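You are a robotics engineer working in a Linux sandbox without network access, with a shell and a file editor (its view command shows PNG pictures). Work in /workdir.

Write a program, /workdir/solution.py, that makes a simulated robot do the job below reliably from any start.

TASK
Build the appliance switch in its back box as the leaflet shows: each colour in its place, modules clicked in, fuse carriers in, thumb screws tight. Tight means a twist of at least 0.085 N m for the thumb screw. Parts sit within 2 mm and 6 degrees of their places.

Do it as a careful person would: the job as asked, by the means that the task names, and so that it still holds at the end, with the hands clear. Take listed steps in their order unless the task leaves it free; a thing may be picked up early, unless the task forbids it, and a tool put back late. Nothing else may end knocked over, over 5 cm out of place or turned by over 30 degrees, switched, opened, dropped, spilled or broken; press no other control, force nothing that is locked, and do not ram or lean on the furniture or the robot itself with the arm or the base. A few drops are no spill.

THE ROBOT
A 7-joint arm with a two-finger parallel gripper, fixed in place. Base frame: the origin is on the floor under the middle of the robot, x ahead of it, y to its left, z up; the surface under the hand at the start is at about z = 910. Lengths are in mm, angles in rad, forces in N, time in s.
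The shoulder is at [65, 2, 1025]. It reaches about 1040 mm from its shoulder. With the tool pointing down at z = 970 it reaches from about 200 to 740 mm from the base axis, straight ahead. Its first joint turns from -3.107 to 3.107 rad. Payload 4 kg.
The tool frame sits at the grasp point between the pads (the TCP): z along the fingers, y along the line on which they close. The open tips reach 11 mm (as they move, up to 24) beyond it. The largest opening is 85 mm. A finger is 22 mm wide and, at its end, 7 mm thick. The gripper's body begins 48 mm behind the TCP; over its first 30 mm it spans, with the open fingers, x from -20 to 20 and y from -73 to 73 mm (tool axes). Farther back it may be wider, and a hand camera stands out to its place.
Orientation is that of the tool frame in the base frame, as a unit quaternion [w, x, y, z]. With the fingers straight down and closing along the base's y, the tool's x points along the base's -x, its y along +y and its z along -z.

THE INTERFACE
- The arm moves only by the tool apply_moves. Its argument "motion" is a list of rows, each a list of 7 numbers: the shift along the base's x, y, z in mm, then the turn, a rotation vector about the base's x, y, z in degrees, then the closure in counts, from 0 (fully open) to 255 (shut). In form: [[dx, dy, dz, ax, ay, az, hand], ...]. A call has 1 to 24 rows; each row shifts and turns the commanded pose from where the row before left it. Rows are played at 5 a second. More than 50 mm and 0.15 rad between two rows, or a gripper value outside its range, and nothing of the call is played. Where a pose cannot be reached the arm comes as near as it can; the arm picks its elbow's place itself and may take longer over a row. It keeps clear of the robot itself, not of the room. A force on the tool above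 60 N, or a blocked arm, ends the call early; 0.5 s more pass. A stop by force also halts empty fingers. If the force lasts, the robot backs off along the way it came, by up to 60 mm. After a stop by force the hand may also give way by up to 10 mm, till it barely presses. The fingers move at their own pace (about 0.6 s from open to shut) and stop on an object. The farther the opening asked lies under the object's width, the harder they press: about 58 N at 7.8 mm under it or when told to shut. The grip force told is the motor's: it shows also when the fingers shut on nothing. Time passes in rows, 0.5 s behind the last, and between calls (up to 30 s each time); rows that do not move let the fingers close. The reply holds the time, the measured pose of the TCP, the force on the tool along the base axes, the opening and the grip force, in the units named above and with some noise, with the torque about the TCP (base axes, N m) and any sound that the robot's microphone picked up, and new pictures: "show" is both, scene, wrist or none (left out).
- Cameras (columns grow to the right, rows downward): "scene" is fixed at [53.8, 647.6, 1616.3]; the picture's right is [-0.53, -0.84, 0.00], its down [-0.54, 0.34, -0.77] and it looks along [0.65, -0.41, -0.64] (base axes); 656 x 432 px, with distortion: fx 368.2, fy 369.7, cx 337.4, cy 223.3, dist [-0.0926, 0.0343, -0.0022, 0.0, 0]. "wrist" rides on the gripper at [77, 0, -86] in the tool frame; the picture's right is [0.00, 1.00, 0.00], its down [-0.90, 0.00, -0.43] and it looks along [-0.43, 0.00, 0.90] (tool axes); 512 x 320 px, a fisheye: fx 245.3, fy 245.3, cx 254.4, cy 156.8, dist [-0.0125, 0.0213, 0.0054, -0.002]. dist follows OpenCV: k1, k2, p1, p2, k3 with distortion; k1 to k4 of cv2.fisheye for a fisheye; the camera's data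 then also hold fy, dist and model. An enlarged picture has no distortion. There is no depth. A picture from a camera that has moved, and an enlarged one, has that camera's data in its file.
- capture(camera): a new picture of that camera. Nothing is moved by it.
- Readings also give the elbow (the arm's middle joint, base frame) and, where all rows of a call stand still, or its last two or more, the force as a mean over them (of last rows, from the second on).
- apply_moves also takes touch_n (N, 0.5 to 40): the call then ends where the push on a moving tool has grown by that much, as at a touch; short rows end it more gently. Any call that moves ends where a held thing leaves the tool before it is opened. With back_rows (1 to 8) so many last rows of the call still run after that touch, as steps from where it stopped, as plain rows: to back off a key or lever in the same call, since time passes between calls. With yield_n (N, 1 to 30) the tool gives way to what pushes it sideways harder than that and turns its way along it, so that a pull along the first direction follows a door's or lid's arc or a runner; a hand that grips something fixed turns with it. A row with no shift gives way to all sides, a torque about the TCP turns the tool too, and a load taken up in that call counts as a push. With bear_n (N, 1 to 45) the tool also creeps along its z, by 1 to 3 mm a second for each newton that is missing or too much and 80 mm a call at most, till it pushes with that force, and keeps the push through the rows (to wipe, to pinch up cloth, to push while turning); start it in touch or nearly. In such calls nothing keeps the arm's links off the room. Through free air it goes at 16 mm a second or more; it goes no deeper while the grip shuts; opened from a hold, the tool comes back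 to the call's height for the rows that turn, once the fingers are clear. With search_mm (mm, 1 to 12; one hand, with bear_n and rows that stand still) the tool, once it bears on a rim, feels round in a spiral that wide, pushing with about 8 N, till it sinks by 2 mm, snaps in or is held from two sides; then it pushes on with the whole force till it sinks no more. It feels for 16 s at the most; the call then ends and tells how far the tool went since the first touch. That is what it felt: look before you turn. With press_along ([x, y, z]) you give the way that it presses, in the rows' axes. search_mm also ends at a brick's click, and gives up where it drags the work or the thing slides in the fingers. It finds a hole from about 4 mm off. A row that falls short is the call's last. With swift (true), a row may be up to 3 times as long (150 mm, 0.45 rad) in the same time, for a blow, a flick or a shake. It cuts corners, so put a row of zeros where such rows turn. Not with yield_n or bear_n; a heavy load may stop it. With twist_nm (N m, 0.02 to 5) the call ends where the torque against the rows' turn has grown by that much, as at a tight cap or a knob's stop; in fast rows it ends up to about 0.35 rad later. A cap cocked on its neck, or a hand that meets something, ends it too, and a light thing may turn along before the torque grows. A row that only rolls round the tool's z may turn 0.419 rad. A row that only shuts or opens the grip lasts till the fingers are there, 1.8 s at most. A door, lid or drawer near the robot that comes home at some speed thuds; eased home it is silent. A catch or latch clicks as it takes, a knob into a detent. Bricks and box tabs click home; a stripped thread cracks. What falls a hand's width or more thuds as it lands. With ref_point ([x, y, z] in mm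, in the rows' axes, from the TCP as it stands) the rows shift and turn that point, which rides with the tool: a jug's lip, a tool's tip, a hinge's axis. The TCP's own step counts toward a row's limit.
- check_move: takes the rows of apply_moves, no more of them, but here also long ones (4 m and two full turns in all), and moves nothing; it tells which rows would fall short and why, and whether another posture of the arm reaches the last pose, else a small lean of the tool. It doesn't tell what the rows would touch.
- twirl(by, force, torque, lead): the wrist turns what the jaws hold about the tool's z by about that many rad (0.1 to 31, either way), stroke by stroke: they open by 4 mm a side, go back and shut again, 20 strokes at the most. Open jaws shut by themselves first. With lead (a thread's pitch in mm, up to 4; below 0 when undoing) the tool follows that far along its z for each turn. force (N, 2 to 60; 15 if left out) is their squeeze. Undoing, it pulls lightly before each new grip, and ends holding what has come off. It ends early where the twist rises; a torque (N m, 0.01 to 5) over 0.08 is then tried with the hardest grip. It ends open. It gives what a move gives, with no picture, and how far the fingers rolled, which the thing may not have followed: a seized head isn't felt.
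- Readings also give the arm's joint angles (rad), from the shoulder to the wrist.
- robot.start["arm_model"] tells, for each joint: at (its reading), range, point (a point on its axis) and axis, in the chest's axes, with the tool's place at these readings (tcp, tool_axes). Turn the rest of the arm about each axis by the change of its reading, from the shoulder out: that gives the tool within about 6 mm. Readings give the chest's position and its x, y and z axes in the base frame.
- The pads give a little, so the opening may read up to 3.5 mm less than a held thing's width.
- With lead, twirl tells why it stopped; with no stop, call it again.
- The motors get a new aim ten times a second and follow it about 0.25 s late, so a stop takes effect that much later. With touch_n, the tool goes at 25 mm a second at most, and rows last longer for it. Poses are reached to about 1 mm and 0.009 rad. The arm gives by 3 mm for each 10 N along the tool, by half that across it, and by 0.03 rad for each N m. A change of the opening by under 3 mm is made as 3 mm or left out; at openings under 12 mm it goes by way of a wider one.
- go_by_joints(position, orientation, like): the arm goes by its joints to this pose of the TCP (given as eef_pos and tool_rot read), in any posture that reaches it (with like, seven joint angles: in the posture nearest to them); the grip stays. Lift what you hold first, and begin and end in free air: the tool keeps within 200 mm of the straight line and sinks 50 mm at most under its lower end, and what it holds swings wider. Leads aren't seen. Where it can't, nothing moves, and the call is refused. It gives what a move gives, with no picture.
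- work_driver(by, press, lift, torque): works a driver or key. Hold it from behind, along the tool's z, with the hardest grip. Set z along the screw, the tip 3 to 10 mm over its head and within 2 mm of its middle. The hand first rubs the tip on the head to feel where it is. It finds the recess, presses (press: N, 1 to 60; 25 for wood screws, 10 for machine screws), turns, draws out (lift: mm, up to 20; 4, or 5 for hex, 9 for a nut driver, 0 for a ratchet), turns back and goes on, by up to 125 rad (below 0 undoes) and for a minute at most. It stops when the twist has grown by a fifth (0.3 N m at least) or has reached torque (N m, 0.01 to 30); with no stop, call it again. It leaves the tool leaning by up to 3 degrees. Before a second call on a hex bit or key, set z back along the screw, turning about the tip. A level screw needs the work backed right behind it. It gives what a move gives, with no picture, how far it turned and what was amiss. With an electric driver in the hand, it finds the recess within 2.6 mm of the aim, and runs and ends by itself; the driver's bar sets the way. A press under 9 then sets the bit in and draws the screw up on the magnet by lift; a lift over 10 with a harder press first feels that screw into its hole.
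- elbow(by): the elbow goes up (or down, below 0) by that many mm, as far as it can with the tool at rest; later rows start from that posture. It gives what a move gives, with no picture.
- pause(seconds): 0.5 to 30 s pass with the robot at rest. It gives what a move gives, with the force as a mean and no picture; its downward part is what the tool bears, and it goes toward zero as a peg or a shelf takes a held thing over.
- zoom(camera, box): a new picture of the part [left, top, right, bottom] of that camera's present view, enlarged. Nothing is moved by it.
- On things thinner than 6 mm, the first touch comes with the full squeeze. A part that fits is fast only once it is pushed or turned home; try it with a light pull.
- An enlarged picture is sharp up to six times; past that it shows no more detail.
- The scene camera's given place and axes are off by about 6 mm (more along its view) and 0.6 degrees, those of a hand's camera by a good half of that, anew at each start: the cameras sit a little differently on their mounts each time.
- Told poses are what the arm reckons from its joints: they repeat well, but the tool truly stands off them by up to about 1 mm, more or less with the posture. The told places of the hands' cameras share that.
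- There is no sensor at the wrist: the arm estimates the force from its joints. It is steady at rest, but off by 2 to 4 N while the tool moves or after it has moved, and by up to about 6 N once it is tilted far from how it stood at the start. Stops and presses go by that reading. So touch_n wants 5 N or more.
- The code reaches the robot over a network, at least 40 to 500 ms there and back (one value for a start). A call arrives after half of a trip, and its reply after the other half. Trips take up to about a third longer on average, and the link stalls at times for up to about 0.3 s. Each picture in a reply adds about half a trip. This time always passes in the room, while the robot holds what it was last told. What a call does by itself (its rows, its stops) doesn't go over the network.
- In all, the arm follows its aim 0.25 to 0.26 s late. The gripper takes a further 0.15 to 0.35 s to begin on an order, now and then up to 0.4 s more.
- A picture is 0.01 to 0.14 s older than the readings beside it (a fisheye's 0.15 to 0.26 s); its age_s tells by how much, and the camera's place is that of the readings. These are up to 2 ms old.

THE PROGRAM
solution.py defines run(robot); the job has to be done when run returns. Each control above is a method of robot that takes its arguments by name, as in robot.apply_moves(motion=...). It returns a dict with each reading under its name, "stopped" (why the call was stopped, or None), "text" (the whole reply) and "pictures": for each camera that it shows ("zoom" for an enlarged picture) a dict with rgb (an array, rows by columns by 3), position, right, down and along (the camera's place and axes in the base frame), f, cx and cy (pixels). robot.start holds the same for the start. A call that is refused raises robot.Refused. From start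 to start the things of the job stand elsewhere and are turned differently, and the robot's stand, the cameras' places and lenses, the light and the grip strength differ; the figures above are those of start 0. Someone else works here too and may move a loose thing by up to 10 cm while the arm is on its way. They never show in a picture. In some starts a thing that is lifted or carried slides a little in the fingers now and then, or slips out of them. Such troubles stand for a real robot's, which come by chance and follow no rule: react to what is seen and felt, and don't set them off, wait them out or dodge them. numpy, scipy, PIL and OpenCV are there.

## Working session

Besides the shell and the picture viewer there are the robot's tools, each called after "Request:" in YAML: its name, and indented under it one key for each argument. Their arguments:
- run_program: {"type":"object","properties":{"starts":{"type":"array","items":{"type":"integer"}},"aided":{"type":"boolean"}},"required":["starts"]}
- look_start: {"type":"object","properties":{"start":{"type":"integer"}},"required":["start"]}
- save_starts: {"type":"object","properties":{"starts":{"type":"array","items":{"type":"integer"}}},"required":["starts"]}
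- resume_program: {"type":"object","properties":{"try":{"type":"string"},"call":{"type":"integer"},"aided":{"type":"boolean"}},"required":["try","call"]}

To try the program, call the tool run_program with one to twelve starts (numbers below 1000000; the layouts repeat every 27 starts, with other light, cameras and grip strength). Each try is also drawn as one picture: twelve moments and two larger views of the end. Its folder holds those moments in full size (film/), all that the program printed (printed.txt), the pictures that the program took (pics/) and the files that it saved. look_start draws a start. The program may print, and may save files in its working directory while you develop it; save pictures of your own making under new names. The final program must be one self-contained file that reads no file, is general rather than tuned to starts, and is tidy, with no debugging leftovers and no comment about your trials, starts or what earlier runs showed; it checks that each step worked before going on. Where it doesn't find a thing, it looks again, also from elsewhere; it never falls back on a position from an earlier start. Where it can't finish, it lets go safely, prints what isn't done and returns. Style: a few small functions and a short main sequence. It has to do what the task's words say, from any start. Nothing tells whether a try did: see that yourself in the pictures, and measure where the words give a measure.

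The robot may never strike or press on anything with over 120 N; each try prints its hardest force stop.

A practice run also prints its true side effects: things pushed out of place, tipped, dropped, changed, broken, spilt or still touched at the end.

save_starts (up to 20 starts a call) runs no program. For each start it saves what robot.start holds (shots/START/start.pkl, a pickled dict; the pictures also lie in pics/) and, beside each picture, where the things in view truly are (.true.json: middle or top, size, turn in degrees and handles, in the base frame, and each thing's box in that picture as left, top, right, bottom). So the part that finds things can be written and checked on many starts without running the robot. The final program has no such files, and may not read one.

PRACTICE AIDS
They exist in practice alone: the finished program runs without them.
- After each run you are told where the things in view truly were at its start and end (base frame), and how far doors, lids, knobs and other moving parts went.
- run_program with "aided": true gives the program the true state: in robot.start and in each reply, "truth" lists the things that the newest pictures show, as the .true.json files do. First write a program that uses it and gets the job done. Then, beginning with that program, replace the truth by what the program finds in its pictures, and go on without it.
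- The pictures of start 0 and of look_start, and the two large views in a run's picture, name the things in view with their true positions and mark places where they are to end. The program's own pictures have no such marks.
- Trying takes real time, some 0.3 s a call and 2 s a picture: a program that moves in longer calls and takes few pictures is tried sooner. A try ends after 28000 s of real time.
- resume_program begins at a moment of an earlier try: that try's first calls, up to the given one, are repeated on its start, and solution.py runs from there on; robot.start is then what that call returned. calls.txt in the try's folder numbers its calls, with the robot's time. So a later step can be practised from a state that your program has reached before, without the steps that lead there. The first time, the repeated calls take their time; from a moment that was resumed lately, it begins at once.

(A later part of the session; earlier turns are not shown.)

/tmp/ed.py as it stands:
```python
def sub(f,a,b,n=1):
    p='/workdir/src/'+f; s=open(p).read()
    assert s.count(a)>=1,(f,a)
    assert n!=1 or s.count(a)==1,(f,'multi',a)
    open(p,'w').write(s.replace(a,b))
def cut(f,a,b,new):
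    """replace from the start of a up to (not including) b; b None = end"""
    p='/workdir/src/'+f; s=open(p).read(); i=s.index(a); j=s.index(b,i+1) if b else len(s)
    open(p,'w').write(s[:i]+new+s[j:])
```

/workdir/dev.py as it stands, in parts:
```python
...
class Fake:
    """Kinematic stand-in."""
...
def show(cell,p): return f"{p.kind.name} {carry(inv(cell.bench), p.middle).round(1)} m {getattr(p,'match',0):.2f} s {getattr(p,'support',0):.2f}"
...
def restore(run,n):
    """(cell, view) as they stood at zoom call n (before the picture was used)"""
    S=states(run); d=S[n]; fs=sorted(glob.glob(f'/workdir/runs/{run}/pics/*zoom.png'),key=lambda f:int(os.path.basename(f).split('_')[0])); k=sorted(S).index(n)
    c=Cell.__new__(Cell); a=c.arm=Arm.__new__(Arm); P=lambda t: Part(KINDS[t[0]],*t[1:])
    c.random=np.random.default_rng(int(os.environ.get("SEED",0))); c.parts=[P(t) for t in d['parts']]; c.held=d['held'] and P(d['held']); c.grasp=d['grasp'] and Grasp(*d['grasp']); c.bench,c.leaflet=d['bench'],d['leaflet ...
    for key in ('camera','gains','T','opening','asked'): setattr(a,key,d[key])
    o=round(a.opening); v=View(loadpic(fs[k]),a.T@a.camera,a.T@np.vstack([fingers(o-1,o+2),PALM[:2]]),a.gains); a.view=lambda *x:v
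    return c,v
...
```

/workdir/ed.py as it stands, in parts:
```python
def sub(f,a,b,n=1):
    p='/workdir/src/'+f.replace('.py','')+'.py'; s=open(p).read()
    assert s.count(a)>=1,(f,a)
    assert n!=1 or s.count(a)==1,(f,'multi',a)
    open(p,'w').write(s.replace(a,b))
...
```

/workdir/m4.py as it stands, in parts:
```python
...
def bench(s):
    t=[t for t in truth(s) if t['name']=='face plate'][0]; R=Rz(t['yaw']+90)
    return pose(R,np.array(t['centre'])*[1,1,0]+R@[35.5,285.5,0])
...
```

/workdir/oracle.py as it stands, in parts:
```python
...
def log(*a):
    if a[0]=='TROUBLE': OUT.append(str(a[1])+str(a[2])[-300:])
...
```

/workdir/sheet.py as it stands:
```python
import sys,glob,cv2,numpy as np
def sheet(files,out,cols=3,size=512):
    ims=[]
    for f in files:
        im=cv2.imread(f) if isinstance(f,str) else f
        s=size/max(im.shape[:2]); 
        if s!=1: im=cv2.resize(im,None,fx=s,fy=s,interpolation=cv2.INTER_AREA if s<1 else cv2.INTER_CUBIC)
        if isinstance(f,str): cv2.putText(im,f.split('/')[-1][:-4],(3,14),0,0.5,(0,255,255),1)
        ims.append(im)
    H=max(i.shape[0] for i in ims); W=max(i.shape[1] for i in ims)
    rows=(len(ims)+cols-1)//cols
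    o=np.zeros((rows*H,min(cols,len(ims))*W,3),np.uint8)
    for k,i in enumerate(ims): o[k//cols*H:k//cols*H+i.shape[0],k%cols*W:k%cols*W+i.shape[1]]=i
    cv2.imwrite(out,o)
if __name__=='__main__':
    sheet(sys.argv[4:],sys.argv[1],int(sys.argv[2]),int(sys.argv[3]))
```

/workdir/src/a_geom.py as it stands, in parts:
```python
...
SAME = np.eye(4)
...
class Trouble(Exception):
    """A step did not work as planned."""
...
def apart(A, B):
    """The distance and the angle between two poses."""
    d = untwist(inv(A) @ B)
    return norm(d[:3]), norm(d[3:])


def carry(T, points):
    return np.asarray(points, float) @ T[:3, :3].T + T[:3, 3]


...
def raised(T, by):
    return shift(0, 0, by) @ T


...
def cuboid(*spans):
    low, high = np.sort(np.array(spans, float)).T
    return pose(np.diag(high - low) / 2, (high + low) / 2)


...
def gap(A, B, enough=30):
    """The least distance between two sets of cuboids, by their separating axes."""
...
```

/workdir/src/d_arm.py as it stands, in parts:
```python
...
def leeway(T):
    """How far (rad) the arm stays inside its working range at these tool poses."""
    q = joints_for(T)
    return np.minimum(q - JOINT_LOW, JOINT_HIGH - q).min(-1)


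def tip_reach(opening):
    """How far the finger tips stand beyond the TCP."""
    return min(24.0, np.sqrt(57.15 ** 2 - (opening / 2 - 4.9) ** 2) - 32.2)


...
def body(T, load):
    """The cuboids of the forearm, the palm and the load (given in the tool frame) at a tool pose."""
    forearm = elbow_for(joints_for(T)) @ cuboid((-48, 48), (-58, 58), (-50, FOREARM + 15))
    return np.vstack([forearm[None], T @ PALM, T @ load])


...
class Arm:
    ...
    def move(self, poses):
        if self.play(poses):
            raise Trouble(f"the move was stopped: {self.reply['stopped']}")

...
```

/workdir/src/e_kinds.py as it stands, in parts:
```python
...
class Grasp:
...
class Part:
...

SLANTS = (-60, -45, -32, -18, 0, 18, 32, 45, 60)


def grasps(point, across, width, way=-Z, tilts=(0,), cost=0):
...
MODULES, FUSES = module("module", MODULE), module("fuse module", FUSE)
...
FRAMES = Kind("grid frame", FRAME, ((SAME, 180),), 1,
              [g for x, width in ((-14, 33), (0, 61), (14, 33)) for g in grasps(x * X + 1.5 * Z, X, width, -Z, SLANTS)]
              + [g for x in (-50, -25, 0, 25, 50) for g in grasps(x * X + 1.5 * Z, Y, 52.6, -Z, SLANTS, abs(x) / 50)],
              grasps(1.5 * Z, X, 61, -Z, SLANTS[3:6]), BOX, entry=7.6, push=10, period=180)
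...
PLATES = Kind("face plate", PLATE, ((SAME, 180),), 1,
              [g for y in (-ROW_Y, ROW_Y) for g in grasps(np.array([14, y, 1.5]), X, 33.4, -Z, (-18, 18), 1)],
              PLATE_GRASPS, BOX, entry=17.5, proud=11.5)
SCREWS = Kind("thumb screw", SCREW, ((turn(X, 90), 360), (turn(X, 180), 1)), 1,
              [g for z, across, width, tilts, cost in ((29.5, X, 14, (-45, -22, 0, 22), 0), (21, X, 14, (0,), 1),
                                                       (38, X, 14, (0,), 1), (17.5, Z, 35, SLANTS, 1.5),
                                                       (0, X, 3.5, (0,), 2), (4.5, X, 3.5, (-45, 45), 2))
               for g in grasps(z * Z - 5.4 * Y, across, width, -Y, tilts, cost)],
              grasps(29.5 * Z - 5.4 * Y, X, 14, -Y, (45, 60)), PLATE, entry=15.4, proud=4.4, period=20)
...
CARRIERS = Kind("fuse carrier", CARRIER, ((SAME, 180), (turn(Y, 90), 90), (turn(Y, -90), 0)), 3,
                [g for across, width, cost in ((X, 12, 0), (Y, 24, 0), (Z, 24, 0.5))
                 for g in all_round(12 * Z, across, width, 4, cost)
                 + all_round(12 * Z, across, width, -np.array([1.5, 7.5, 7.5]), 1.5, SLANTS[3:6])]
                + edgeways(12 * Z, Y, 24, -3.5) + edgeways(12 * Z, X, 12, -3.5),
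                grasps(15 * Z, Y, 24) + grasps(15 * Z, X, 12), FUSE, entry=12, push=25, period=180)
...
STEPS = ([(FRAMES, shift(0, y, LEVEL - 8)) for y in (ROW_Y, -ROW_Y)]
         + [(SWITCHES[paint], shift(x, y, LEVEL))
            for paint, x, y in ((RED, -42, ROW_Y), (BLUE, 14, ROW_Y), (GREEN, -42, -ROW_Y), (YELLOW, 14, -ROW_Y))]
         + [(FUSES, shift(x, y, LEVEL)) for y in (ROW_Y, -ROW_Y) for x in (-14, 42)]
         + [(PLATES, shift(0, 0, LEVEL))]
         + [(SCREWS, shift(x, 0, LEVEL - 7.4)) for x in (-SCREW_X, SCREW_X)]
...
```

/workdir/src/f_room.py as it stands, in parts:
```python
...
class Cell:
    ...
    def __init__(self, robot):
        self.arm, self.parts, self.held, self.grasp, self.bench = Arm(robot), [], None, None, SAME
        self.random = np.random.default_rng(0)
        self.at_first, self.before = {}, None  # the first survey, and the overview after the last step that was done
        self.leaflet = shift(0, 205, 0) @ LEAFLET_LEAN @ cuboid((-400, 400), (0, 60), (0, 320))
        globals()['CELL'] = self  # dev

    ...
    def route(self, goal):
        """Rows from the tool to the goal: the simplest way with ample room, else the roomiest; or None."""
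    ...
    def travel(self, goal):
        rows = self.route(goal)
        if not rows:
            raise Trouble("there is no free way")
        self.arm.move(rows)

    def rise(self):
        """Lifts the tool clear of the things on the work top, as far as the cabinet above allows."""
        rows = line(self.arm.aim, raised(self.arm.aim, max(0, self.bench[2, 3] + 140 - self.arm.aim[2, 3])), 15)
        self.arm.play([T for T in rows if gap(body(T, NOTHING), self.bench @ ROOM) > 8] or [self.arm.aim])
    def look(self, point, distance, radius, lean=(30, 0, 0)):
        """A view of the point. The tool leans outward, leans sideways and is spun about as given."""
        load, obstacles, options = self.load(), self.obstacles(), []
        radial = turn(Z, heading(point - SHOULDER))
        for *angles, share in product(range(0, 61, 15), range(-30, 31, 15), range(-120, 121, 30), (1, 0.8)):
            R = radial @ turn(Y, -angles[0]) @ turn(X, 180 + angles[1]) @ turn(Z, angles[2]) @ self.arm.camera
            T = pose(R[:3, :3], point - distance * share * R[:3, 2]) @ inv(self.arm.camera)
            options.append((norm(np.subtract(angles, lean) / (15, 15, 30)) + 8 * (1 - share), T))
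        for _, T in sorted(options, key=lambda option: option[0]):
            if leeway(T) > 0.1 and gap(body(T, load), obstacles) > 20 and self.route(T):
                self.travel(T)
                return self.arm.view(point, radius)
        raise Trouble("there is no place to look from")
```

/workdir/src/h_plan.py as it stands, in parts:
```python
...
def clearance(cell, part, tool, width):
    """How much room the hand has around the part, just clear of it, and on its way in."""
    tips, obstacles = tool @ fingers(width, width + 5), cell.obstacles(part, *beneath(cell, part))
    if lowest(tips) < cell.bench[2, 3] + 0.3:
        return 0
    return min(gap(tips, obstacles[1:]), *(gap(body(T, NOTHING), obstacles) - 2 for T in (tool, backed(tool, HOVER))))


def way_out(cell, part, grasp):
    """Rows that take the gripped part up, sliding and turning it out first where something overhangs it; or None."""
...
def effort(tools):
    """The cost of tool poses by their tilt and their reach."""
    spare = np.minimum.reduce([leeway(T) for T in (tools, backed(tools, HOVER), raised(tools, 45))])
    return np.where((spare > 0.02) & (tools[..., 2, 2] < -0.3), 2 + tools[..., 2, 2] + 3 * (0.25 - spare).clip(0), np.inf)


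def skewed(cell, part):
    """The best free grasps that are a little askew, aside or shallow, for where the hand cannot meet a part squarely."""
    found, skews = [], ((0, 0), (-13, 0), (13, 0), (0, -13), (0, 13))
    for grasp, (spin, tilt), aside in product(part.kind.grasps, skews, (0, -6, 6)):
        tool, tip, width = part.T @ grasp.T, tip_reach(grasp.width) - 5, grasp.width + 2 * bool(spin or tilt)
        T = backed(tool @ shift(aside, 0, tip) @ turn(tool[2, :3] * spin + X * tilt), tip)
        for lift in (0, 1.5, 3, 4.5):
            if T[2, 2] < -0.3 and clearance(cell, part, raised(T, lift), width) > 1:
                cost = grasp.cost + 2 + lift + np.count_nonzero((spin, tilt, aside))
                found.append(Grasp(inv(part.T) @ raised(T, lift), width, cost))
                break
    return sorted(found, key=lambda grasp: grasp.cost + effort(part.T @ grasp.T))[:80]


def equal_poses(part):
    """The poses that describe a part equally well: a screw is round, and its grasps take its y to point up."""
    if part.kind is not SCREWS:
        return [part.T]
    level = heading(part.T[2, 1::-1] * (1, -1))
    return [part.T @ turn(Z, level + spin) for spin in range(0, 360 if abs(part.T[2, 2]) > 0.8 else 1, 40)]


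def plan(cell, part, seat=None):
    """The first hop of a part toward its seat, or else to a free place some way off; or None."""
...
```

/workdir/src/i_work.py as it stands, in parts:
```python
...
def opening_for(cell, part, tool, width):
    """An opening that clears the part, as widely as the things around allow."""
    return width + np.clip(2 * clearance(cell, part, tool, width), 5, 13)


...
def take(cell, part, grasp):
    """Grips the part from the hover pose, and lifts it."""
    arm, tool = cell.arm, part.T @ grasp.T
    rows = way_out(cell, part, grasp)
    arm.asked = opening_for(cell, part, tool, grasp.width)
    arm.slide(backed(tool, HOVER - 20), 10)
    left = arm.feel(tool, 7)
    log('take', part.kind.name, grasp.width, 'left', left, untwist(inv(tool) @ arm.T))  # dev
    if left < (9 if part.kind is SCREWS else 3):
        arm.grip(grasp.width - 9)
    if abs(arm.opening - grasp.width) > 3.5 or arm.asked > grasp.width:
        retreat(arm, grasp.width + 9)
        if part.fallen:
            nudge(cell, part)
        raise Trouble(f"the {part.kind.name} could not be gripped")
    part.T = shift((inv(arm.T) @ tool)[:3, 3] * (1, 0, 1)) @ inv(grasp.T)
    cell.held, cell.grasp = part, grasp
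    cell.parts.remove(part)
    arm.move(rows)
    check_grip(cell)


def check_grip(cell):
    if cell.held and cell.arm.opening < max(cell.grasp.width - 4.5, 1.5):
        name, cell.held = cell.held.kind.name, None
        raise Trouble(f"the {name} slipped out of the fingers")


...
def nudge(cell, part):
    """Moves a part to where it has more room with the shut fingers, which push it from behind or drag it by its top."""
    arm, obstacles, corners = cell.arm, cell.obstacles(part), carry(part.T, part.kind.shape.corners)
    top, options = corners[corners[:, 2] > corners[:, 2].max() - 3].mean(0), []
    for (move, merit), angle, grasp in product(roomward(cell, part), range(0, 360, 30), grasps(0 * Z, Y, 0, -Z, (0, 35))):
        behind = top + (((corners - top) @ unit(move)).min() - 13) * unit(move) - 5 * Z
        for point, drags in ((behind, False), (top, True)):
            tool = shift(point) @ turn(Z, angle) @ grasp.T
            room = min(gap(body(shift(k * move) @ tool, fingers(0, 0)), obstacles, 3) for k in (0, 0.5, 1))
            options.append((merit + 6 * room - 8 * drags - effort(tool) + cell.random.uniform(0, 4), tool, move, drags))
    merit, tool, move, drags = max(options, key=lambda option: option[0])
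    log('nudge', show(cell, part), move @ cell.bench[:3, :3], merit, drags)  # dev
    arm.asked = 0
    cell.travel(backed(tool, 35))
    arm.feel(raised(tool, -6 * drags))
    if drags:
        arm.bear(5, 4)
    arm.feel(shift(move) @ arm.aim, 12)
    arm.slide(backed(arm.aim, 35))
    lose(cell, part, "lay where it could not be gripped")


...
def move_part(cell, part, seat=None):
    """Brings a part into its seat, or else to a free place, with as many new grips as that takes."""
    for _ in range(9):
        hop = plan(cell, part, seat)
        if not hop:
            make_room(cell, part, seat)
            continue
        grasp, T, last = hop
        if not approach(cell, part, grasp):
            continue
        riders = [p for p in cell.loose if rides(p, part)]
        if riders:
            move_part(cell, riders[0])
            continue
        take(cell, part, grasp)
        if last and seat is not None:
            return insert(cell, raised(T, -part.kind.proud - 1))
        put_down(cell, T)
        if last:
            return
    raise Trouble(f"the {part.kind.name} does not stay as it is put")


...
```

```bash
cd /workdir; cat src/a_geom.py src/c_vision.py
```

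```text
"""Builds the appliance switch in its back box, guided by the wrist camera.

Lengths are in mm, turns in degrees, joint angles in rad. A pose is a 4 x 4 matrix, and so is a
cuboid: it maps the cube from -1 to 1. The bench frame lies on the work top under the middle of
the back box, with x to the right and y to the back as seen from the FRONT label.
"""
from contextlib import suppress
from copy import copy
from dataclasses import dataclass
from functools import cached_property, lru_cache, reduce
from itertools import product

import cv2
import numpy as np
from numpy.linalg import inv, norm
from scipy.optimize import least_squares
from scipy.sparse import csgraph, csr_matrix
from scipy.spatial.transform import Rotation

X, Y, Z = np.eye(3)
SAME = np.eye(4)
NOTHING = np.zeros((0, 4, 4))


class Trouble(Exception):
    """A step did not work as planned."""


# ---------------------------------------------------------------- geometry

def pose(rotation, position=(0, 0, 0)):
    T = np.eye(4)
    T[:3, :3], T[:3, 3] = rotation, position
    return T


def shift(*by):
    return pose(np.eye(3), np.ravel(by))


def turn(axis, degrees=1.0):
    return pose(cv2.Rodrigues(np.radians(np.asarray(axis, float) * degrees))[0])


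def twist(x):
    """The pose of a shift x[:3] and a rotation vector x[3:]."""
    return pose(turn(x[3:])[:3, :3], x[:3])


def untwist(T):
    return np.r_[T[:3, 3], Rotation.from_matrix(T[:3, :3]).as_rotvec(degrees=True)]


def apart(A, B):
    """The distance and the angle between two poses."""
    d = untwist(inv(A) @ B)
    return norm(d[:3]), norm(d[3:])


def carry(T, points):
    return np.asarray(points, float) @ T[:3, :3].T + T[:3, 3]


def unit(v):
    return v / (norm(v, axis=-1, keepdims=True) + 1e-12)


def aimed(position, z, y):
    return pose(np.array([np.cross(y, z), y, z]).T, position)


def heading(v):
    return np.degrees(np.arctan2(v[1], v[0]))


def raised(T, by):
    return shift(0, 0, by) @ T


def backed(T, by):
    return T @ shift(0, 0, -by)


def between(A, B, share):
    return A @ twist(share * untwist(inv(A) @ B))


def line(start, goal, step=45):
    distance, angle = apart(start, goal)
    n = int(max(distance / step, angle / 8)) + 1
    return [between(start, goal, k / n) for k in range(1, n + 1)]


def cuboid(*spans):
    low, high = np.sort(np.array(spans, float)).T
    return pose(np.diag(high - low) / 2, (high + low) / 2)


def grown(cuboids, by):
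    return np.dstack([cuboids[..., :3] + by * unit(cuboids[..., :3].swapaxes(1, 2)).swapaxes(1, 2), cuboids[..., 3:]])


def lowest(cuboids):
    return (cuboids[..., 2, 3] - abs(cuboids[..., 2, :3]).sum(-1)).min(-1)


def gap(A, B, enough=30):
    """The least distance between two sets of cuboids, by their separating axes."""
    reach = abs(A[:, None, :3, :3]).sum(-1) + abs(B[:, :3, :3]).sum(-1)
    i, j = np.nonzero((abs(A[:, None, :3, 3] - B[:, :3, 3]) - reach).max(-1) < enough)
    if not len(i):
        return enough
    a, b = A[i, :3, :3].swapaxes(1, 2), B[j, :3, :3].swapaxes(1, 2)
    axes = unit(np.hstack([a, b, np.cross(a[:, :, None], b[:, None]).reshape(-1, 9, 3) + 1e-6]))
    spans = abs(axes @ np.dstack([(A[i] - B[j])[:, :3, 3:], A[i, :3, :3], B[j, :3, :3]]))
    return min(enough, (spans[..., 0] - spans[..., 1:].sum(-1)).max(1).min())


def hidden(cuboids, eye, points):
    """Which points lie behind one of the cuboids as seen from eye."""
    rays = points.reshape(-1, 3) - eye
    behind, low, high = np.zeros(len(rays), bool), np.minimum(rays.min(0), 0), np.maximum(rays.max(0), 0)
    for C in cuboids:
        if (abs(C[:3, 3] - eye - (low + high) / 2) < abs(C[:3, :3]).sum(1) + (high - low) / 2).all():
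            U = inv(C)
            slope, start = U[:3, :3] @ rays.T + 1e-12, carry(U, eye)[:, None]
            middle, half = -start / slope, 1 / abs(slope)
            behind |= (middle - half).max(0).clip(0) < (middle + half).min(0).clip(None, 1)
    return behind.reshape(points.shape[:-1])


# ---------------------------------------------------------------- vision

WOOD = np.array([1.215, 1, 0.77])
COLOURS = (21, 10, 0.46), (0, 12, 0.3), (50, 13, 0.42), (135, 40, 0.17), (233, 15, 0.25), (208, 10, 0.35)
SHIFTS = np.linspace(-1, 1, 41)


def ramp(value, zero, one):
    return np.clip((value - zero) / (one - zero), 0, 1)


def blur(image, sigma):
    return cv2.GaussianBlur(image, (0, 0), sigma)


def camera_pose(picture):
    axes = np.array([picture["right"], picture["down"], picture["along"]]).T
    return pose(Rotation.from_matrix(axes).as_matrix(), picture["position"])


def wood_colour(rgb):
    hue, saturation, _ = cv2.split(cv2.cvtColor(rgb, cv2.COLOR_RGB2HSV))
    wood = (abs(hue - 31) < 10) & (abs(saturation - 0.37) < 0.14)
    return np.median(rgb[wood], 0) if wood.mean() > 0.05 else 0.48 * WOOD


def paint_maps(rgb):
    """For each pixel, how much it looks like each paint. Greyness and brightness count against the wood's."""
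    hue, saturation, value = cv2.split(cv2.cvtColor(rgb, cv2.COLOR_RGB2HSV))
    value = value / wood_colour(rgb)[0]
    wood = np.float32((abs(hue - 30) < 12) & (saturation > 0.1) & (saturation < 0.55) & (value > 0.7))
    warmth = (cv2.blur(wood * saturation, (71, 71)) + 0.07) / (cv2.blur(wood, (71, 71)) + 0.2)
    warm = np.where(abs(hue - 220) < 60, 0.5, 1) * saturation / warmth
    grey = ramp(warm, 0.62, 0.38)
    colours = [ramp(abs((hue - middle + 180) % 360 - 180), width + 3, width - 3)
               * ramp(saturation * value / (value + 0.08), least, least + 0.1) for middle, width, least in COLOURS]
    return np.float32(np.dstack([np.maximum(grey * ramp(value, 1.0, 0.75), ramp(value, 0.33, 0.22)),
                                 grey * ramp(value, 0.55, 0.85), ramp(warm, 0.8, 0.55), *colours]))


def edge_field(image, faint):
    """The edges of an image as unit vectors at twice their angle, so that both senses agree."""
    gx, gy = (np.atleast_3d(cv2.Sobel(image, -1, *order, scale=1 / 8)) for order in ((1, 0), (0, 1)))
    xx, yy, xy = (gx * gx).sum(-1), (gy * gy).sum(-1), (gx * gy).sum(-1)
    return np.dstack([xx - yy, 2 * xy]) / (xx + yy + faint ** 2)[..., None]


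class View:
    """An enlarged picture, with its camera's pose and the cuboids of the hand that is in it."""

    def __init__(self, picture, T, hand, gains):
        self.T, self.hand = T, hand
        self.eye, self.f, self.centre = self.T[:3, 3], picture["f"], np.array([picture["cx"], picture["cy"]])
        self.rgb = blur(np.float32(picture["rgb"] * gains / 255), 0.8)
        self.size = np.array(self.rgb.shape[1::-1])

    @cached_property
    def paints(self):
        return paint_maps(self.rgb)

    def project(self, points):
        v = (points - self.eye) @ self.T[:3, :3]
        return v[..., :2] / np.maximum(v[..., 2:], 1) * self.f + self.centre

    def sees(self, points, covers=NOTHING):
        inside = (abs(self.project(points) - self.size / 2) < self.size / 2 - 3).all(-1)
        return inside & ~hidden(np.vstack([self.hand, covers]), self.eye, points)

    def onto(self, points, height):
        """Where the lines of sight through these points cross a level."""
        return self.eye + (points - self.eye) * (height - self.eye[2]) / (points[..., 2:] - self.eye[2])

    def sample(self, image, points):
        pixels = self.project(points).astype(np.float32)
        return np.dstack([cv2.remap(layer, pixels, None, cv2.INTER_LINEAR, borderMode=cv2.BORDER_REPLICATE)
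                          for layer in cv2.split(image)])

    def mask(self, cuboids):
        """The pixels that the cuboids cover."""
        mask = np.zeros(self.rgb.shape[:2], np.float32)
        for C in cuboids:
            corners = self.project(carry(C, list(product((-1, 1), repeat=3)))).round().astype(np.int32)
            cv2.fillConvexPoly(mask, cv2.convexHull(corners), 1)
        return mask

    def fade(self, cuboids):
        """Takes an evenly grey thing out of the metal paint, all but the brighter things on it."""
        inside, tone = self.mask(cuboids) > 0, self.rgb[..., 2]
        if inside.any():
            self.paints[..., METAL] *= 1 - self.mask(grown(cuboids, 2)) * ramp(tone / np.median(tone[inside]), 1.35, 1.1)

    def changes(self, before, corners):
        """Where the picture differs from an earlier one from about the same place, both showing the four corners."""
        warp = cv2.getPerspectiveTransform(np.float32(before.project(corners)), np.float32(self.project(corners)))
        then = np.log(cv2.warpPerspective(before.rgb, warp, self.size.tolist(), borderMode=cv2.BORDER_REPLICATE) + 0.04)
        now, near = np.log(self.rgb + 0.04), np.ones((5, 5))
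        now -= np.median(now - then)
        return ramp(np.maximum(cv2.erode(then, near) - now, now - cv2.dilate(then, near)).max(2), 0.1, 0.25)

    def ground(self, middle, cells, cell, covers=NOTHING):
        """A level grid of points, and at each the paints, whether it is seen, and the edge field."""
        k = np.arange(-cells, cells + 1) * cell
        grid = middle + k[None, :, None] * X + k[:, None, None] * Y
        seen = self.sees(grid, covers).astype(np.float32)
        smooth = max(0.3, 0.45 * cell * self.f / norm(middle - self.eye))
        paints, tones = self.sample(blur(self.paints, smooth), grid), self.sample(blur(self.rgb, smooth), grid)
        edges = edge_field(np.sqrt(tones + 0.02), 0.03) * cv2.erode(seen, np.ones((3, 3)))[..., None]
        return grid, np.dstack([paints * seen[..., None], seen, edges])


def template(shape, T, view, grid):
    """Weights for the layers of View.ground that favour the shape at this pose, and their mass."""
    rays = (grid - view.eye).reshape(-1, 3) @ T[:3, :3]
    paint = shape.cast(carry(inv(T), view.eye), rays)[0].reshape(grid.shape[:2])
    masks = np.float32(np.dstack([paint == p for p in shape.paints]))
    ring = np.subtract(*(cv2.dilate(np.float32(paint != NONE), np.ones((n, n))) for n in (9, 3)))[..., None]
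    edges = edge_field(masks, 0.2) * 1.2
    weights = np.dstack([2 * masks - ring * masks.sum((0, 1)) / ring.sum(), -masks.sum(-1), edges])
    return np.float32(weights), masks.sum(-1) + norm(edges, axis=-1)


def search(view, shape, poses, radius, covers, cell=None):
    """Slides each pose of the shape over its level. Gives them, the best first, each with how well its seen part matches."""
    middles = [carry(T, shape.middle) for T in poses]
    middle, results, cell = np.mean(middles, 0), [], cell or 0.6 + shape.radius / 40
    extent = max(abs(view.onto(carry(T, shape.corners), middle[2]) - middle).max() for T in poses)
    inner, slack = int(extent / cell) + 5, int(radius / cell) + 1
    grid, features = view.ground(middle, inner + slack, cell, covers)
    layers = cv2.split(features[..., shape.paints + [-3, -2, -1]])
    for T, own_middle in zip(poses, middles):
        weights, mass = template(shape, T, view, grid[slack:-slack, slack:-slack])
        scores = sum(cv2.matchTemplate(*pair, cv2.TM_CCORR) for pair in zip(layers, cv2.split(weights)))
        i, j = np.unravel_index(scores.argmax(), scores.shape)
        moved = view.onto(view.onto(own_middle, middle[2]) + grid[i + inner, j + inner] - middle, own_middle[2])
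        seen = layers[-3][i:i + len(mass), j:j + len(mass)]
        results.append((scores[i, j], shift(moved - own_middle) @ T, scores[i, j] / ((mass * (0.1 + seen)).sum() + 1)))
    return [result[1:] for result in sorted(results, key=lambda result: -result[0])]


def edge_marks(view, shape, T, reach, covers):
    """The shape's visible edge points, the picture's direction across each (in mm a pixel), and for
    each of the SHIFTS across it the offset and the strength of the nearest edge of the picture."""
    points, directions = shape.outline(carry(inv(T), view.eye))
    seen = view.sees(carry(T, points), covers)
    points, directions = points[seen], directions[seen]
    if len(points) < 5:
        raise Trouble("it is out of sight")
    scale = view.f / ((carry(T, shape.middle) - view.eye) @ view.T[:3, 2])
    pixels = view.project(carry(T, points))
    along = unit(view.project(carry(T, points + 0.1 * directions)) - pixels)
    across, k = along[:, ::-1] * [-1, 1], np.arange(-int(reach * scale) - 4, int(reach * scale) + 5)
    probes = pixels[:, None, None] + k[:, None, None] * across[:, None, None] + np.arange(-3, 4, 1.5)[:, None] * along[:, None, None]
    profiles = cv2.remap(view.rgb, probes.reshape(len(points), -1, 2).astype(np.float32), None, cv2.INTER_LINEAR,
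                         borderMode=cv2.BORDER_REPLICATE).reshape(len(points), len(k), 5, 3).mean(2)
    slopes = norm(profiles[:, 2:] - profiles[:, :-2], axis=2) / 2
    before, here, after = slopes[:, :-2], slopes[:, 1:-1], slopes[:, 2:]
    contrast = here / np.sqrt(profiles[:, 2:-2].mean(2) + 0.05)
    peak = (here >= before) & (here > after) & (contrast > 0.012)
    offsets = (k[2:-2] + np.clip((before - after) / (2 * (before - 2 * here + after) - 1e-9), -0.5, 0.5)) / scale
    strengths = peak * ramp(contrast, 0.008, 0.06) ** 0.5
    distances = abs(offsets[:, None] - reach * SHIFTS[:, None]) + 0.3 * (1 - strengths[:, None]) + 99 * ~peak[:, None]
    nearest = np.arange(len(points))[:, None], distances.argmin(2)
    return points, across / scale, offsets[nearest], strengths[nearest]


def fit(views, shape, place, sigma, covers):
    """Finds the x, of about the size sigma, for which the pose place(x) lays the shape's edges on
    the pictures' edges. Gives that pose and the share of the edges that the pictures bear out."""
    found, steps = np.zeros(len(sigma)), np.eye(len(sigma))
    for starts, reach in ((150, 2.5 * max(sigma[:3]) + 1), (20, 2), (1, 1)):
        marks = [edge_marks(view, shape, place(found * sigma), reach, covers) for view in views]
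        _, across, offsets, strengths = map(np.vstack, zip(*marks))
        pixels = np.array([np.vstack([view.project(carry(T, mark[0])) for view, mark in zip(views, marks)])
                           for T in (place(x * sigma) for x in (found, *(found + 0.01 * steps)))])
        J = ((pixels[1:] - pixels[0]) * across).sum(-1).T * 100
        x = found + np.random.default_rng(0).normal(size=(starts, len(sigma))) * np.sqrt(np.c_[:starts] / 150)
        for tolerance in np.geomspace(0.3 * reach + 0.4, 0.25 + 0.8 * norm(across[0]), 8):
            moved = (x - found) @ J.T
            nearest = np.arange(len(J)), np.searchsorted(SHIFTS[:-1] * reach, moved)
            miss = offsets[nearest] - moved
            weights = strengths[nearest] / (1 + (miss / tolerance) ** 2) ** 2
            weighted = 3 * weights[:, None] * J.T
            x += np.linalg.solve(weighted @ J + steps, weighted @ miss[..., None] - x[..., None])[..., 0]
        winner = (weights.sum(1) - (x ** 2).sum(1)).argmax()
        found = x[winner]
    return place(found * sigma), weights[winner].mean()


def refine(views, shape, T, sigma, covers=NOTHING, axes=SAME):
    """The pose fitted to the pictures, free by sigma along and about the axes, and its support."""
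    pivot = pose(axes[:3, :3], carry(T, shape.middle))
    rest = inv(pivot) @ T
    return fit(views, shape, lambda x: pivot @ twist(x) @ rest, np.array(sigma, float), covers)


def best(fits):
    return max(fits, key=lambda fit: fit[1], default=(None, 0))


def likeliest(fits):
    """The first of some fits, unless a later one is clearly better borne out."""
    return reduce(lambda first, other: other if other[1] > first[1] + 0.05 else first, fits)
```

```bash
cd /workdir; cat /tmp/n2.py; sed -n 1,60p dev.py | cut -c1-220
```

```text
import sys
ARGS=sys.argv[1:]
sys.argv=['','lib']
exec(open('/tmp/rum.py').read())
import dev
for a in ARGS:
    R,_,n0=a.replace('_','_start').partition(':')
    n,before,name=max((c for c in cases(R) if c[0]<=int(n0)),key=lambda c:c[0])
    G['SIGNS0']=G.setdefault('SIGNS0',SIGNS)
    c,vs=replay(R,n,before,name); p=c.parts[-1]
    if not p.fallen: continue
    kind,seat=next((k,s) for k,s in STEPS if alike(k,p.kind) and not any(q.seated and alike(q.kind,k) and norm((q.T-c.bench@s)[:3,3])<5 for q in c.parts))
    t0=time.time(); hop=plan(c,p,c.bench@seat)
    if hop:
        tool=p.T@hop[0].T; rows=way_out(c,p,hop[0])
        print('   plan width',hop[0].width,'cost',hop[0].cost,'last',hop[2],'clear',round(clearance(c,p,tool,hop[0].width),1),'tilt',round(np.degrees(np.arccos(-tool[2,2]))),'out',len(rows),(rows[-1]-tool)[:3,3].round(),'sure',p.sure,round(time.time()-t0))
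    else: print('   no plan',round(time.time()-t0))
    f=Fake(0); f.T=c.arm.aim=c.arm.T; c.arm.robot=f; dev.log=lambda *a:print('     ',*a)
    t0=time.time()
    try: nudge(c,p)
    except Trouble as e: print('     ',e,round(time.time()-t0))
import pickle,sys,json,glob,time,os
sys.path.insert(0,'/workdir')
def _load():
    for f in sorted(glob.glob('/workdir/src/[a-y]_*.py')):
        exec(compile(open(f).read(),f,'exec'),globals())
_load()
from sheet import sheet
np.set_printoptions(precision=2,suppress=True,linewidth=200)
def start(s): return pickle.load(open(f'/workdir/shots/{s}/start.pkl','rb'))
def truth(s):
    out=[]
    for f in sorted(glob.glob(f'/workdir/shots/{s}/pics/*.true.json')):
        j=json.load(open(f))
        for t in (j if isinstance(j,list) else j['things']):
            if not any(t['name']==o['name'] and t['centre']==o['centre'] for o in out): out.append(t)
    return out
def true_bench(s):
    p=[t for t in truth(s) if t['name']=='face plate'][0]
    return shift(*p['centre'][:2],910)@turn(Z,p['yaw'])@shift(-285.5,35.5,0)
def tpose(t):
    n=t['name']; c=np.array(t['centre']); R=turn(Z,t['yaw'])
    if 'module' in n: sh=FUSE if 'fuse' in n else SWITCH; R=R@turn(Y,-t['tilt'])
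    elif 'screw' in n: sh=SCREW; R=R@turn(X,t['tilt'])
    else: sh={'grid frame':FRAME,'fuse carrier':CARRIER,'face plate':PLATE}[n]
    return sh,shift(c)@R@shift(-sh.middle)
def loadpic(f):
    f=f[:-4] if f.endswith('.png') else f
    d=json.load(open(f+'.json')); d['rgb']=cv2.imread(f+'.png')[:,:,::-1].copy(); return d
def pinhole(p):
    p=dict(p); K=np.array([[p['f'],0,p['cx']],[0,p['fy'],p['cy']],[0,0,1]]); K2=K.copy(); K2[1,1]=p['f']
    if p['model']=='radial': p['rgb']=cv2.undistort(p['rgb'],K,np.array(p['dist'],float),None,K2)
    else:
        K2[0,0]=K2[1,1]=p['f']=200; p['rgb']=cv2.fisheye.undistortImage(p['rgb'],K,np.array(p['dist'],float),None,K2)
    return p
def bgr(view): return np.clip(view.rgb*255,0,255).astype(np.uint8)[:,:,::-1].copy()
def draw(im,view,shape,T,col=(0,255,0)):
    s=im.shape[1]/view.size[0]
    for u in (view.project(carry(T,shape.outline(carry(inv(T),view.eye))[0]))+.5)*s-.5:
        if abs(u).max()<4000: cv2.circle(im,(int(u[0]*16),int(u[1]*16)),6,col,-1,cv2.LINE_AA,4)
    return im
def wire(im,view,cuboids,col=(0,255,255)):
    s=im.shape[1]/view.size[0]; C=np.array(list(product((-1,1),repeat=3)))
    for B in cuboids:
        P=carry(B,C)
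        for i in range(8):
            for j in range(i):
                if abs(C[i]-C[j]).sum()==2:
                    Q=P[i]+(P[j]-P[i])*np.linspace(0,1,20)[:,None]; Q=Q[(Q-view.eye)@view.T[:3,2]>15]
                    if len(Q)>1: cv2.line(im,*[tuple((view.project(q)*s).clip(-3e4,3e4).astype(int).tolist()) for q in (Q[0],Q[-1])],col,1,cv2.LINE_AA)
    return im
def log(*a): pass
def note(a): pass
def calls(run):
    run=glob.glob(f'/workdir/runs/{run}')[0]; out=[]; f=open(run+'/calls.pkl','rb')
    while True:
        try: out.append(pickle.load(f))
        except Exception: break
    return out
class Fake:
    """Kinematic stand-in."""
```

```bash
cd /workdir; sed -n 60,120p dev.py | cut -c1-240; cat > /tmp/e1.py <<'E'
from ed import *
sub('h_plan','''def skewed(cell, part):''','''def bite(part, tool, width):
    """How deep the part lies between the pads."""
    return -gap(tool @ cuboid((-11, 11), (-width / 2 - 2, width / 2 + 2), (-15, tip_reach(width)))[None], part.cuboids)


def skewed(cell, part):''')
sub('h_plan','''            if T[2, 2] < -0.3 and clearance(cell, part, raised(T, lift), width) > 1:''','''            if T[2, 2] < -0.3 and bite(part, raised(T, lift), width) > 2.9 and clearance(cell, part, raised(T, lift), width) > 1:''')
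E
cp -r src old/src_027; cat ed.py
```

```text
    """Kinematic stand-in."""
    class Refused(Exception): pass
    def __init__(s,k):
        s.start=start(k); s.T=pose(Rotation.from_quat(np.roll(s.start['tool_rot'],-1)).as_matrix(),s.start['eef_pos']); s.o=85; s.t=0; s.cam=inv(s.T)@camera_pose(s.start['pictures']['wrist'])
    def reply(s): return dict(stopped=None,text='',t=s.t,eef_pos=s.T[:3,3].copy(),tool_rot=np.roll(Rotation.from_matrix(s.T[:3,:3]).as_quat(),1),opening=s.o,wrist_force=[0,0,0],**{'joint angles':joints_for(s.T)})
    def apply_moves(s,motion,**k):
        for r in motion:
            assert norm(r[:3])<=50 and norm(r[3:6])<=8.59,r
            s.T=pose((turn(r[3:6])@s.T)[:3,:3],s.T[:3,3]+r[:3]); s.o=(255-r[6])/3; s.t+=.2
        s.t+=.7; return s.reply()
    def go_by_joints(s,position,orientation,like): s.T=pose(Rotation.from_quat(np.roll(orientation,-1)).as_matrix(),position); return s.reply()
    def zoom(s,camera,box):
        C=s.T@s.cam; return dict(pictures=dict(zoom=dict(rgb=np.zeros((64,64,3),np.uint8),position=C[:3,3],right=C[:3,0],down=C[:3,1],along=C[:3,2],f=50,cx=32,cy=32)))
def tool(r): return pose(Rotation.from_quat(np.roll(r['tool_rot'],-1)).as_matrix(),r['eef_pos'])
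def views(run,mount=SAME,only=None):
    """[View with .n .truth .tool] of a run"""
    C=calls(run); fs=sorted(glob.glob(f'/workdir/runs/{run}/pics/*zoom.png'),key=lambda f:int(os.path.basename(f).split('_')[0])); out=[]; k=0
    w=wood_colour(np.float32(loadpic(glob.glob(f'/workdir/runs/{run}/pics/000_wrist.png')[0])['rgb']/255)); gains=WOOD*w[1]/w
    cam=inv(tool(C[0][3]))@camera_pose(C[0][3]['pictures']['wrist'])@mount
    for n,name,kw,r in C:
        if 'eef_pos' in r: T,o=tool(r),round(r['opening'])
        if name=='zoom':
            if only is None or only(k,n):
                v=View(loadpic(fs[k]),T@cam,T@np.vstack([fingers(o-1,o+2),PALM[:2]]),gains); v.n,v.truth,v.tool,v.o=n,r.get('truth'),T,o; out.append(v)
            k+=1
    return out
def show(cell,p): return f"{p.kind.name} {carry(inv(cell.bench), p.middle).round(1)} m {getattr(p,'match',0):.2f} s {getattr(p,'support',0):.2f}"
KINDS={k.name:k for k in [k for k,_ in STEPS]+[MODULES,BOXES]}
_st={}
def states(run):
    if run not in _st:
        f=open(f'/workdir/runs/{run}/states.pkl','rb'); out={}
        while True:
            try: n,d=pickle.load(f); out[n]=d
            except Exception: break
        _st[run]=out
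    return _st[run]
def restore(run,n):
    """(cell, view) as they stood at zoom call n (before the picture was used)"""
    S=states(run); d=S[n]; fs=sorted(glob.glob(f'/workdir/runs/{run}/pics/*zoom.png'),key=lambda f:int(os.path.basename(f).split('_')[0])); k=sorted(S).index(n)
    c=Cell.__new__(Cell); a=c.arm=Arm.__new__(Arm); P=lambda t: Part(KINDS[t[0]],*t[1:])
    c.random=np.random.default_rng(int(os.environ.get("SEED",0))); c.parts=[P(t) for t in d['parts']]; c.held=d['held'] and P(d['held']); c.grasp=d['grasp'] and Grasp(*d['grasp']); c.bench,c.leaflet=d['bench'],d['leaflet']
    for key in ('camera','gains','T','opening','asked'): setattr(a,key,d[key])
    o=round(a.opening); v=View(loadpic(fs[k]),a.T@a.camera,a.T@np.vstack([fingers(o-1,o+2),PALM[:2]]),a.gains); a.view=lambda *x:v
    return c,v
def overlay(c,v,scale=1,text=''):
    im=cv2.resize(bgr(v),None,fx=scale,fy=scale)
    for p in c.parts+([Part(c.held.kind,c.arm.T@c.held.T)] if c.held else []):
        if (p.middle-v.eye)@v.T[:3,2]>40 and abs(v.project(p.middle)-256).max()<400:
            pts=carry(p.T,p.kind.shape.outline(carry(inv(p.T),v.eye))[0]); pts=pts[v.sees(pts,grown(c.things(p),-.3))]
            for u in (v.project(pts)+.5)*scale-.5: cv2.circle(im,(int(u[0]*16),int(u[1]*16)),8,(255,255,0) if p.seated else (0,255,0),-1,cv2.LINE_AA,4)
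    cv2.putText(im,str(text),(3,16),0,.55,(0,255,255),1); return im
def sub(f,a,b,n=1):
    p='/workdir/src/'+f.replace('.py','')+'.py'; s=open(p).read()
    assert s.count(a)>=1,(f,a)
    assert n!=1 or s.count(a)==1,(f,'multi',a)
    open(p,'w').write(s.replace(a,b))
def cut(f,a,b,new):
    """replace from the start of a up to (not including) b; b None = end"""
    p='/workdir/src/'+f.replace('.py','')+'.py'; s=open(p).read(); i=s.index(a); j=s.index(b,i+1) if b else len(s)
    open(p,'w').write(s[:i]+new+s[j:])
```

```bash
cd /workdir; cat > /tmp/b1.py <<'E'
from dev import *
import dev
c,v=restore('027_start48',457); c.arm.aim=c.arm.T
p=[q for q in c.loose if q.kind is SCREWS][0]
def bite(part, tool, width): return -gap(tool @ cuboid((-11, 11), (-width / 2 - 2, width / 2 + 2), (-15, tip_reach(width)))[None], part.cuboids)
for p.T in equal_poses(p):
    for g in skewed(c,p)[:14]:
        T=p.T@g.T; print(g.width,g.cost,'bite',round(bite(p,T,g.width),1),'clear',round(clearance(c,p,T,g.width),1),'eff',np.round(effort(T),1),'tip in part',carry(g.T,tip_reach(g.width)*Z).round(1),'dir',g.T[:3,2].round(2))
for k in (MODULES,FRAMES,PLATES,SCREWS,CARRIERS):
    q=Part(k,SAME); print(k.name,sorted({round(bite(q,g.T,g.width),1) for g in k.grasps+k.finals}))
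dev.log=print
f=Fake(0); f.T=c.arm.T; c.arm.robot=f
try: nudge(c,p)
except Trouble as e: print(e)
E
./rx /tmp/b1.py
```

```text
3.5 5 bite 2.3 clear 1.5 eff 1.3 tip in part [-0.   6.6 -7.5] dir [-0.   -0.71 -0.71]
3.5 5 bite 2.3 clear 1.5 eff 1.3 tip in part [-0.   6.6 -7.5] dir [-0.   -0.71 -0.71]
5.5 6 bite 2.6 clear 1.5 eff 1.3 tip in part [ 0.8  6.6 -7.4] dir [ 0.16 -0.71 -0.69]
5.5 6.5 bite 6.0 clear 3.8 eff 1.0 tip in part [ 1.1 -3.8  0. ] dir [ 0.22 -0.97  0.  ]
5.5 6.5 bite 6.0 clear 3.8 eff 1.0 tip in part [ 1.1 -3.8  0. ] dir [ 0.22 -0.97  0.  ]
5.5 6 bite 3.3 clear 2.8 eff 1.7 tip in part [ 1.1  6.7 16.4] dir [ 0.22 -0.69  0.69]
5.5 6 bite 3.3 clear 2.8 eff 1.7 tip in part [ 1.1  6.7 16.4] dir [ 0.22 -0.69  0.69]
37 7.0 bite 8.9 clear 1.3 eff 1.0 tip in part [ 9.   1.6 17.2] dir [ 0.3  -0.95 -0.07]
5.5 6.5 bite 6.0 clear 2.2 eff 1.8 tip in part [ 1.1  4.  12.2] dir [ 0.22 -0.69  0.69]
5.5 6.5 bite 6.0 clear 3.9 eff 1.8 tip in part [ 1.1  4.  12.2] dir [ 0.22 -0.69  0.69]
5.5 7.5 bite 5.0 clear 6.6 eff 1.0 tip in part [ 1.1 -3.8 -6. ] dir [ 0.22 -0.97  0.  ]
5.5 7.5 bite 5.0 clear 6.6 eff 1.0 tip in part [ 1.1 -3.8 -6. ] dir [ 0.22 -0.97  0.  ]
3.5 8.5 bite 2.7 clear 1.8 eff 1.3 tip in part [-0.   6.9 -3.3] dir [-0.   -0.71 -0.71]
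3.5 8.5 bite 2.7 clear 1.8 eff 1.3 tip in part [-0.   6.9 -3.3] dir [-0.   -0.71 -0.71]
module [np.float64(3.8), np.float64(4.0), np.float64(6.0), np.float64(7.3), np.float64(8.0), np.float64(8.2), np.float64(11.2), np.float64(12.0), np.float64(14.2), np.float64(14.9), np.float64(15.6), np.float64(16.2), np.float64(16.6), np.float64(17.3), np.float64(17.7), np.float64(17.8), np.float64(18.0), np.float64(18.1), np.float64(18.3), np.float64(20.0), np.float64(21.0), np.float64(21.7), np.float64(22.0), np.float64(23.0), np.float64(23.4), np.float64(23.6), np.float64(24.0), np.float64(25.2), np.float64(26.0)]
grid frame [np.float64(6.4), np.float64(6.5)]
face plate [np.float64(5.4), np.float64(6.4)]
thumb screw [np.float64(5.5), np.float64(8.0), np.float64(9.4), np.float64(11.2), np.float64(11.3), np.float64(11.9), np.float64(12.3), np.float64(12.4), np.float64(12.5)]
fuse carrier [np.float64(4.0), np.float64(4.5), np.float64(4.6), np.float64(6.2), np.float64(7.2), np.float64(8.1), np.float64(8.5), np.float64(9.0), np.float64(9.2), np.float64(10.0), np.float64(11.3), np.float64(12.8), np.float64(13.5), np.float64(14.0), np.float64(14.8), np.float64(14.9), np.float64(15.6), np.float64(16.0)]
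nudge thumb screw [267.5 123.2   7. ] m 0.00 s 0.00 [-90.     0.71   0.  ] 52.9273075456094 False
the thumb screw lay where it could not be gripped
```

```bash
cd /workdir; cat > /tmp/e1.py <<'E'
from ed import *
sub('h_plan','''def skewed(cell, part):''','''def bite(part, tool, width):
    """How deep the part lies between the pads."""
    return -gap(tool @ cuboid((-11, 11), (-width / 2 - 2, width / 2 + 2), (-15, tip_reach(width)))[None], part.cuboids)


def skewed(cell, part):''')
sub('h_plan','''        for lift in (0, 1.5, 3, 4.5):
            if T[2, 2] < -0.3 and clearance(cell, part, raised(T, lift), width) > 1:
                cost = grasp.cost + 2 + lift + np.count_nonzero((spin, tilt, aside))
                found.append(Grasp(inv(part.T) @ raised(T, lift), width, cost))
                break
''','''        for lift in (0, 1.5, 3, 4.5):
            tool = raised(T, lift)
            if T[2, 2] < -0.3 and bite(part, tool, width) > 3.4 and clearance(cell, part, tool, width) > 1:
                cost = grasp.cost + AWKWARD + lift + np.count_nonzero((spin, tilt, aside))
                found.append(Grasp(inv(part.T) @ tool, width, cost))
                break
''')
sub('e_kinds','''SLANTS = (-60, -45, -32, -18, 0, 18, 32, 45, 60)
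''','''SLANTS = (-60, -45, -32, -18, 0, 18, 32, 45, 60)
AWKWARD = 2  # the cost from which on a grasp may not hold
''')
sub('f_room','''        self.random = np.random.default_rng(0)
''','''        self.random, self.failed_grips = np.random.default_rng(0), 0
''')
sub('f_room','''        self.arm.move(rows)

    def rise''','''        self.arm.move(rows)
        if max(apart(self.arm.T, goal)) > 8:
            raise Trouble("the arm fell short")

    def rise''')
sub('f_room','''            if leeway(T) > 0.1 and gap(body(T, load), obstacles) > 20 and self.route(T):
                self.travel(T)
''','''            rows = leeway(T) > 0.1 and gap(body(T, load), obstacles) > 20 and self.route(T)
            if rows:
                self.arm.move(rows)
''')
sub('i_work','''    rows = way_out(cell, part, grasp)
    arm.asked = opening_for(cell, part, tool, grasp.width)
''','''    rows = way_out(cell, part, grasp)
    cell.failed_grips += 1  # until this one is seen to hold
    arm.asked = opening_for(cell, part, tool, grasp.width)
''')
sub('i_work','''    arm.move(rows)
    check_grip(cell)

''','''    arm.move(rows)
    check_grip(cell)
    cell.failed_grips = 0

''')
sub('i_work','''        grasp, T, last = hop
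''','''        grasp, T, last = hop
        if cell.failed_grips >= 2 and grasp.cost >= AWKWARD:
            nudge(cell, part)
''')
sub('i_work','''    merit, tool, move, drags = max(options, key=lambda option: option[0])
    log('nudge', show(cell, part), move @ cell.bench[:3, :3], merit, drags)  # dev
    arm.asked = 0
''','''    tool, move, drags = max(options, key=lambda option: option[0])[1:]
    log('nudge', show(cell, part), move @ cell.bench[:3, :3], max(o[0] for o in options), drags)  # dev
    arm.asked, cell.failed_grips = 0, 0
''')
E
./rx /tmp/e1.py; cat > /tmp/b2.py <<'E'
from dev import *
import dev
dev.log=print
c,v=restore('027_start48',457); c.arm.aim=c.arm.T
p=[q for q in c.loose if q.kind is SCREWS][0]
t=time.time(); hop=plan(c,p,c.bench@STEPS[12][1]); g=hop[0]; T=p.T@g.T
print(g.width,g.cost,'bite',round(bite(p,T,g.width),1),'clear',round(clearance(c,p,T,g.width),1),'tip in part',carry(g.T,tip_reach(g.width)*Z).round(1),'dir',g.T[:3,2].round(2),time.time()-t)
E
./rx /tmp/b2.py; (python3 oracle.py 21 | tail -3; python3 oracle.py 3 | tail -3) 2>&1 | cut -c1-200
```

```text
plan thumb screw [(0, 41, 8.8), (111, 41, 7.7), (111, 0, 1.5), (14, 0, 2.6)] 237
5.5 6.5 bite 6.0 clear 3.8 tip in part [ 1.1 -3.8  0. ] dir [ 0.22 -0.97  0.  ] 3.179072141647339
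21 None hops 32 sim 747 cpu 26
3 None hops 35 sim 797 cpu 37
```

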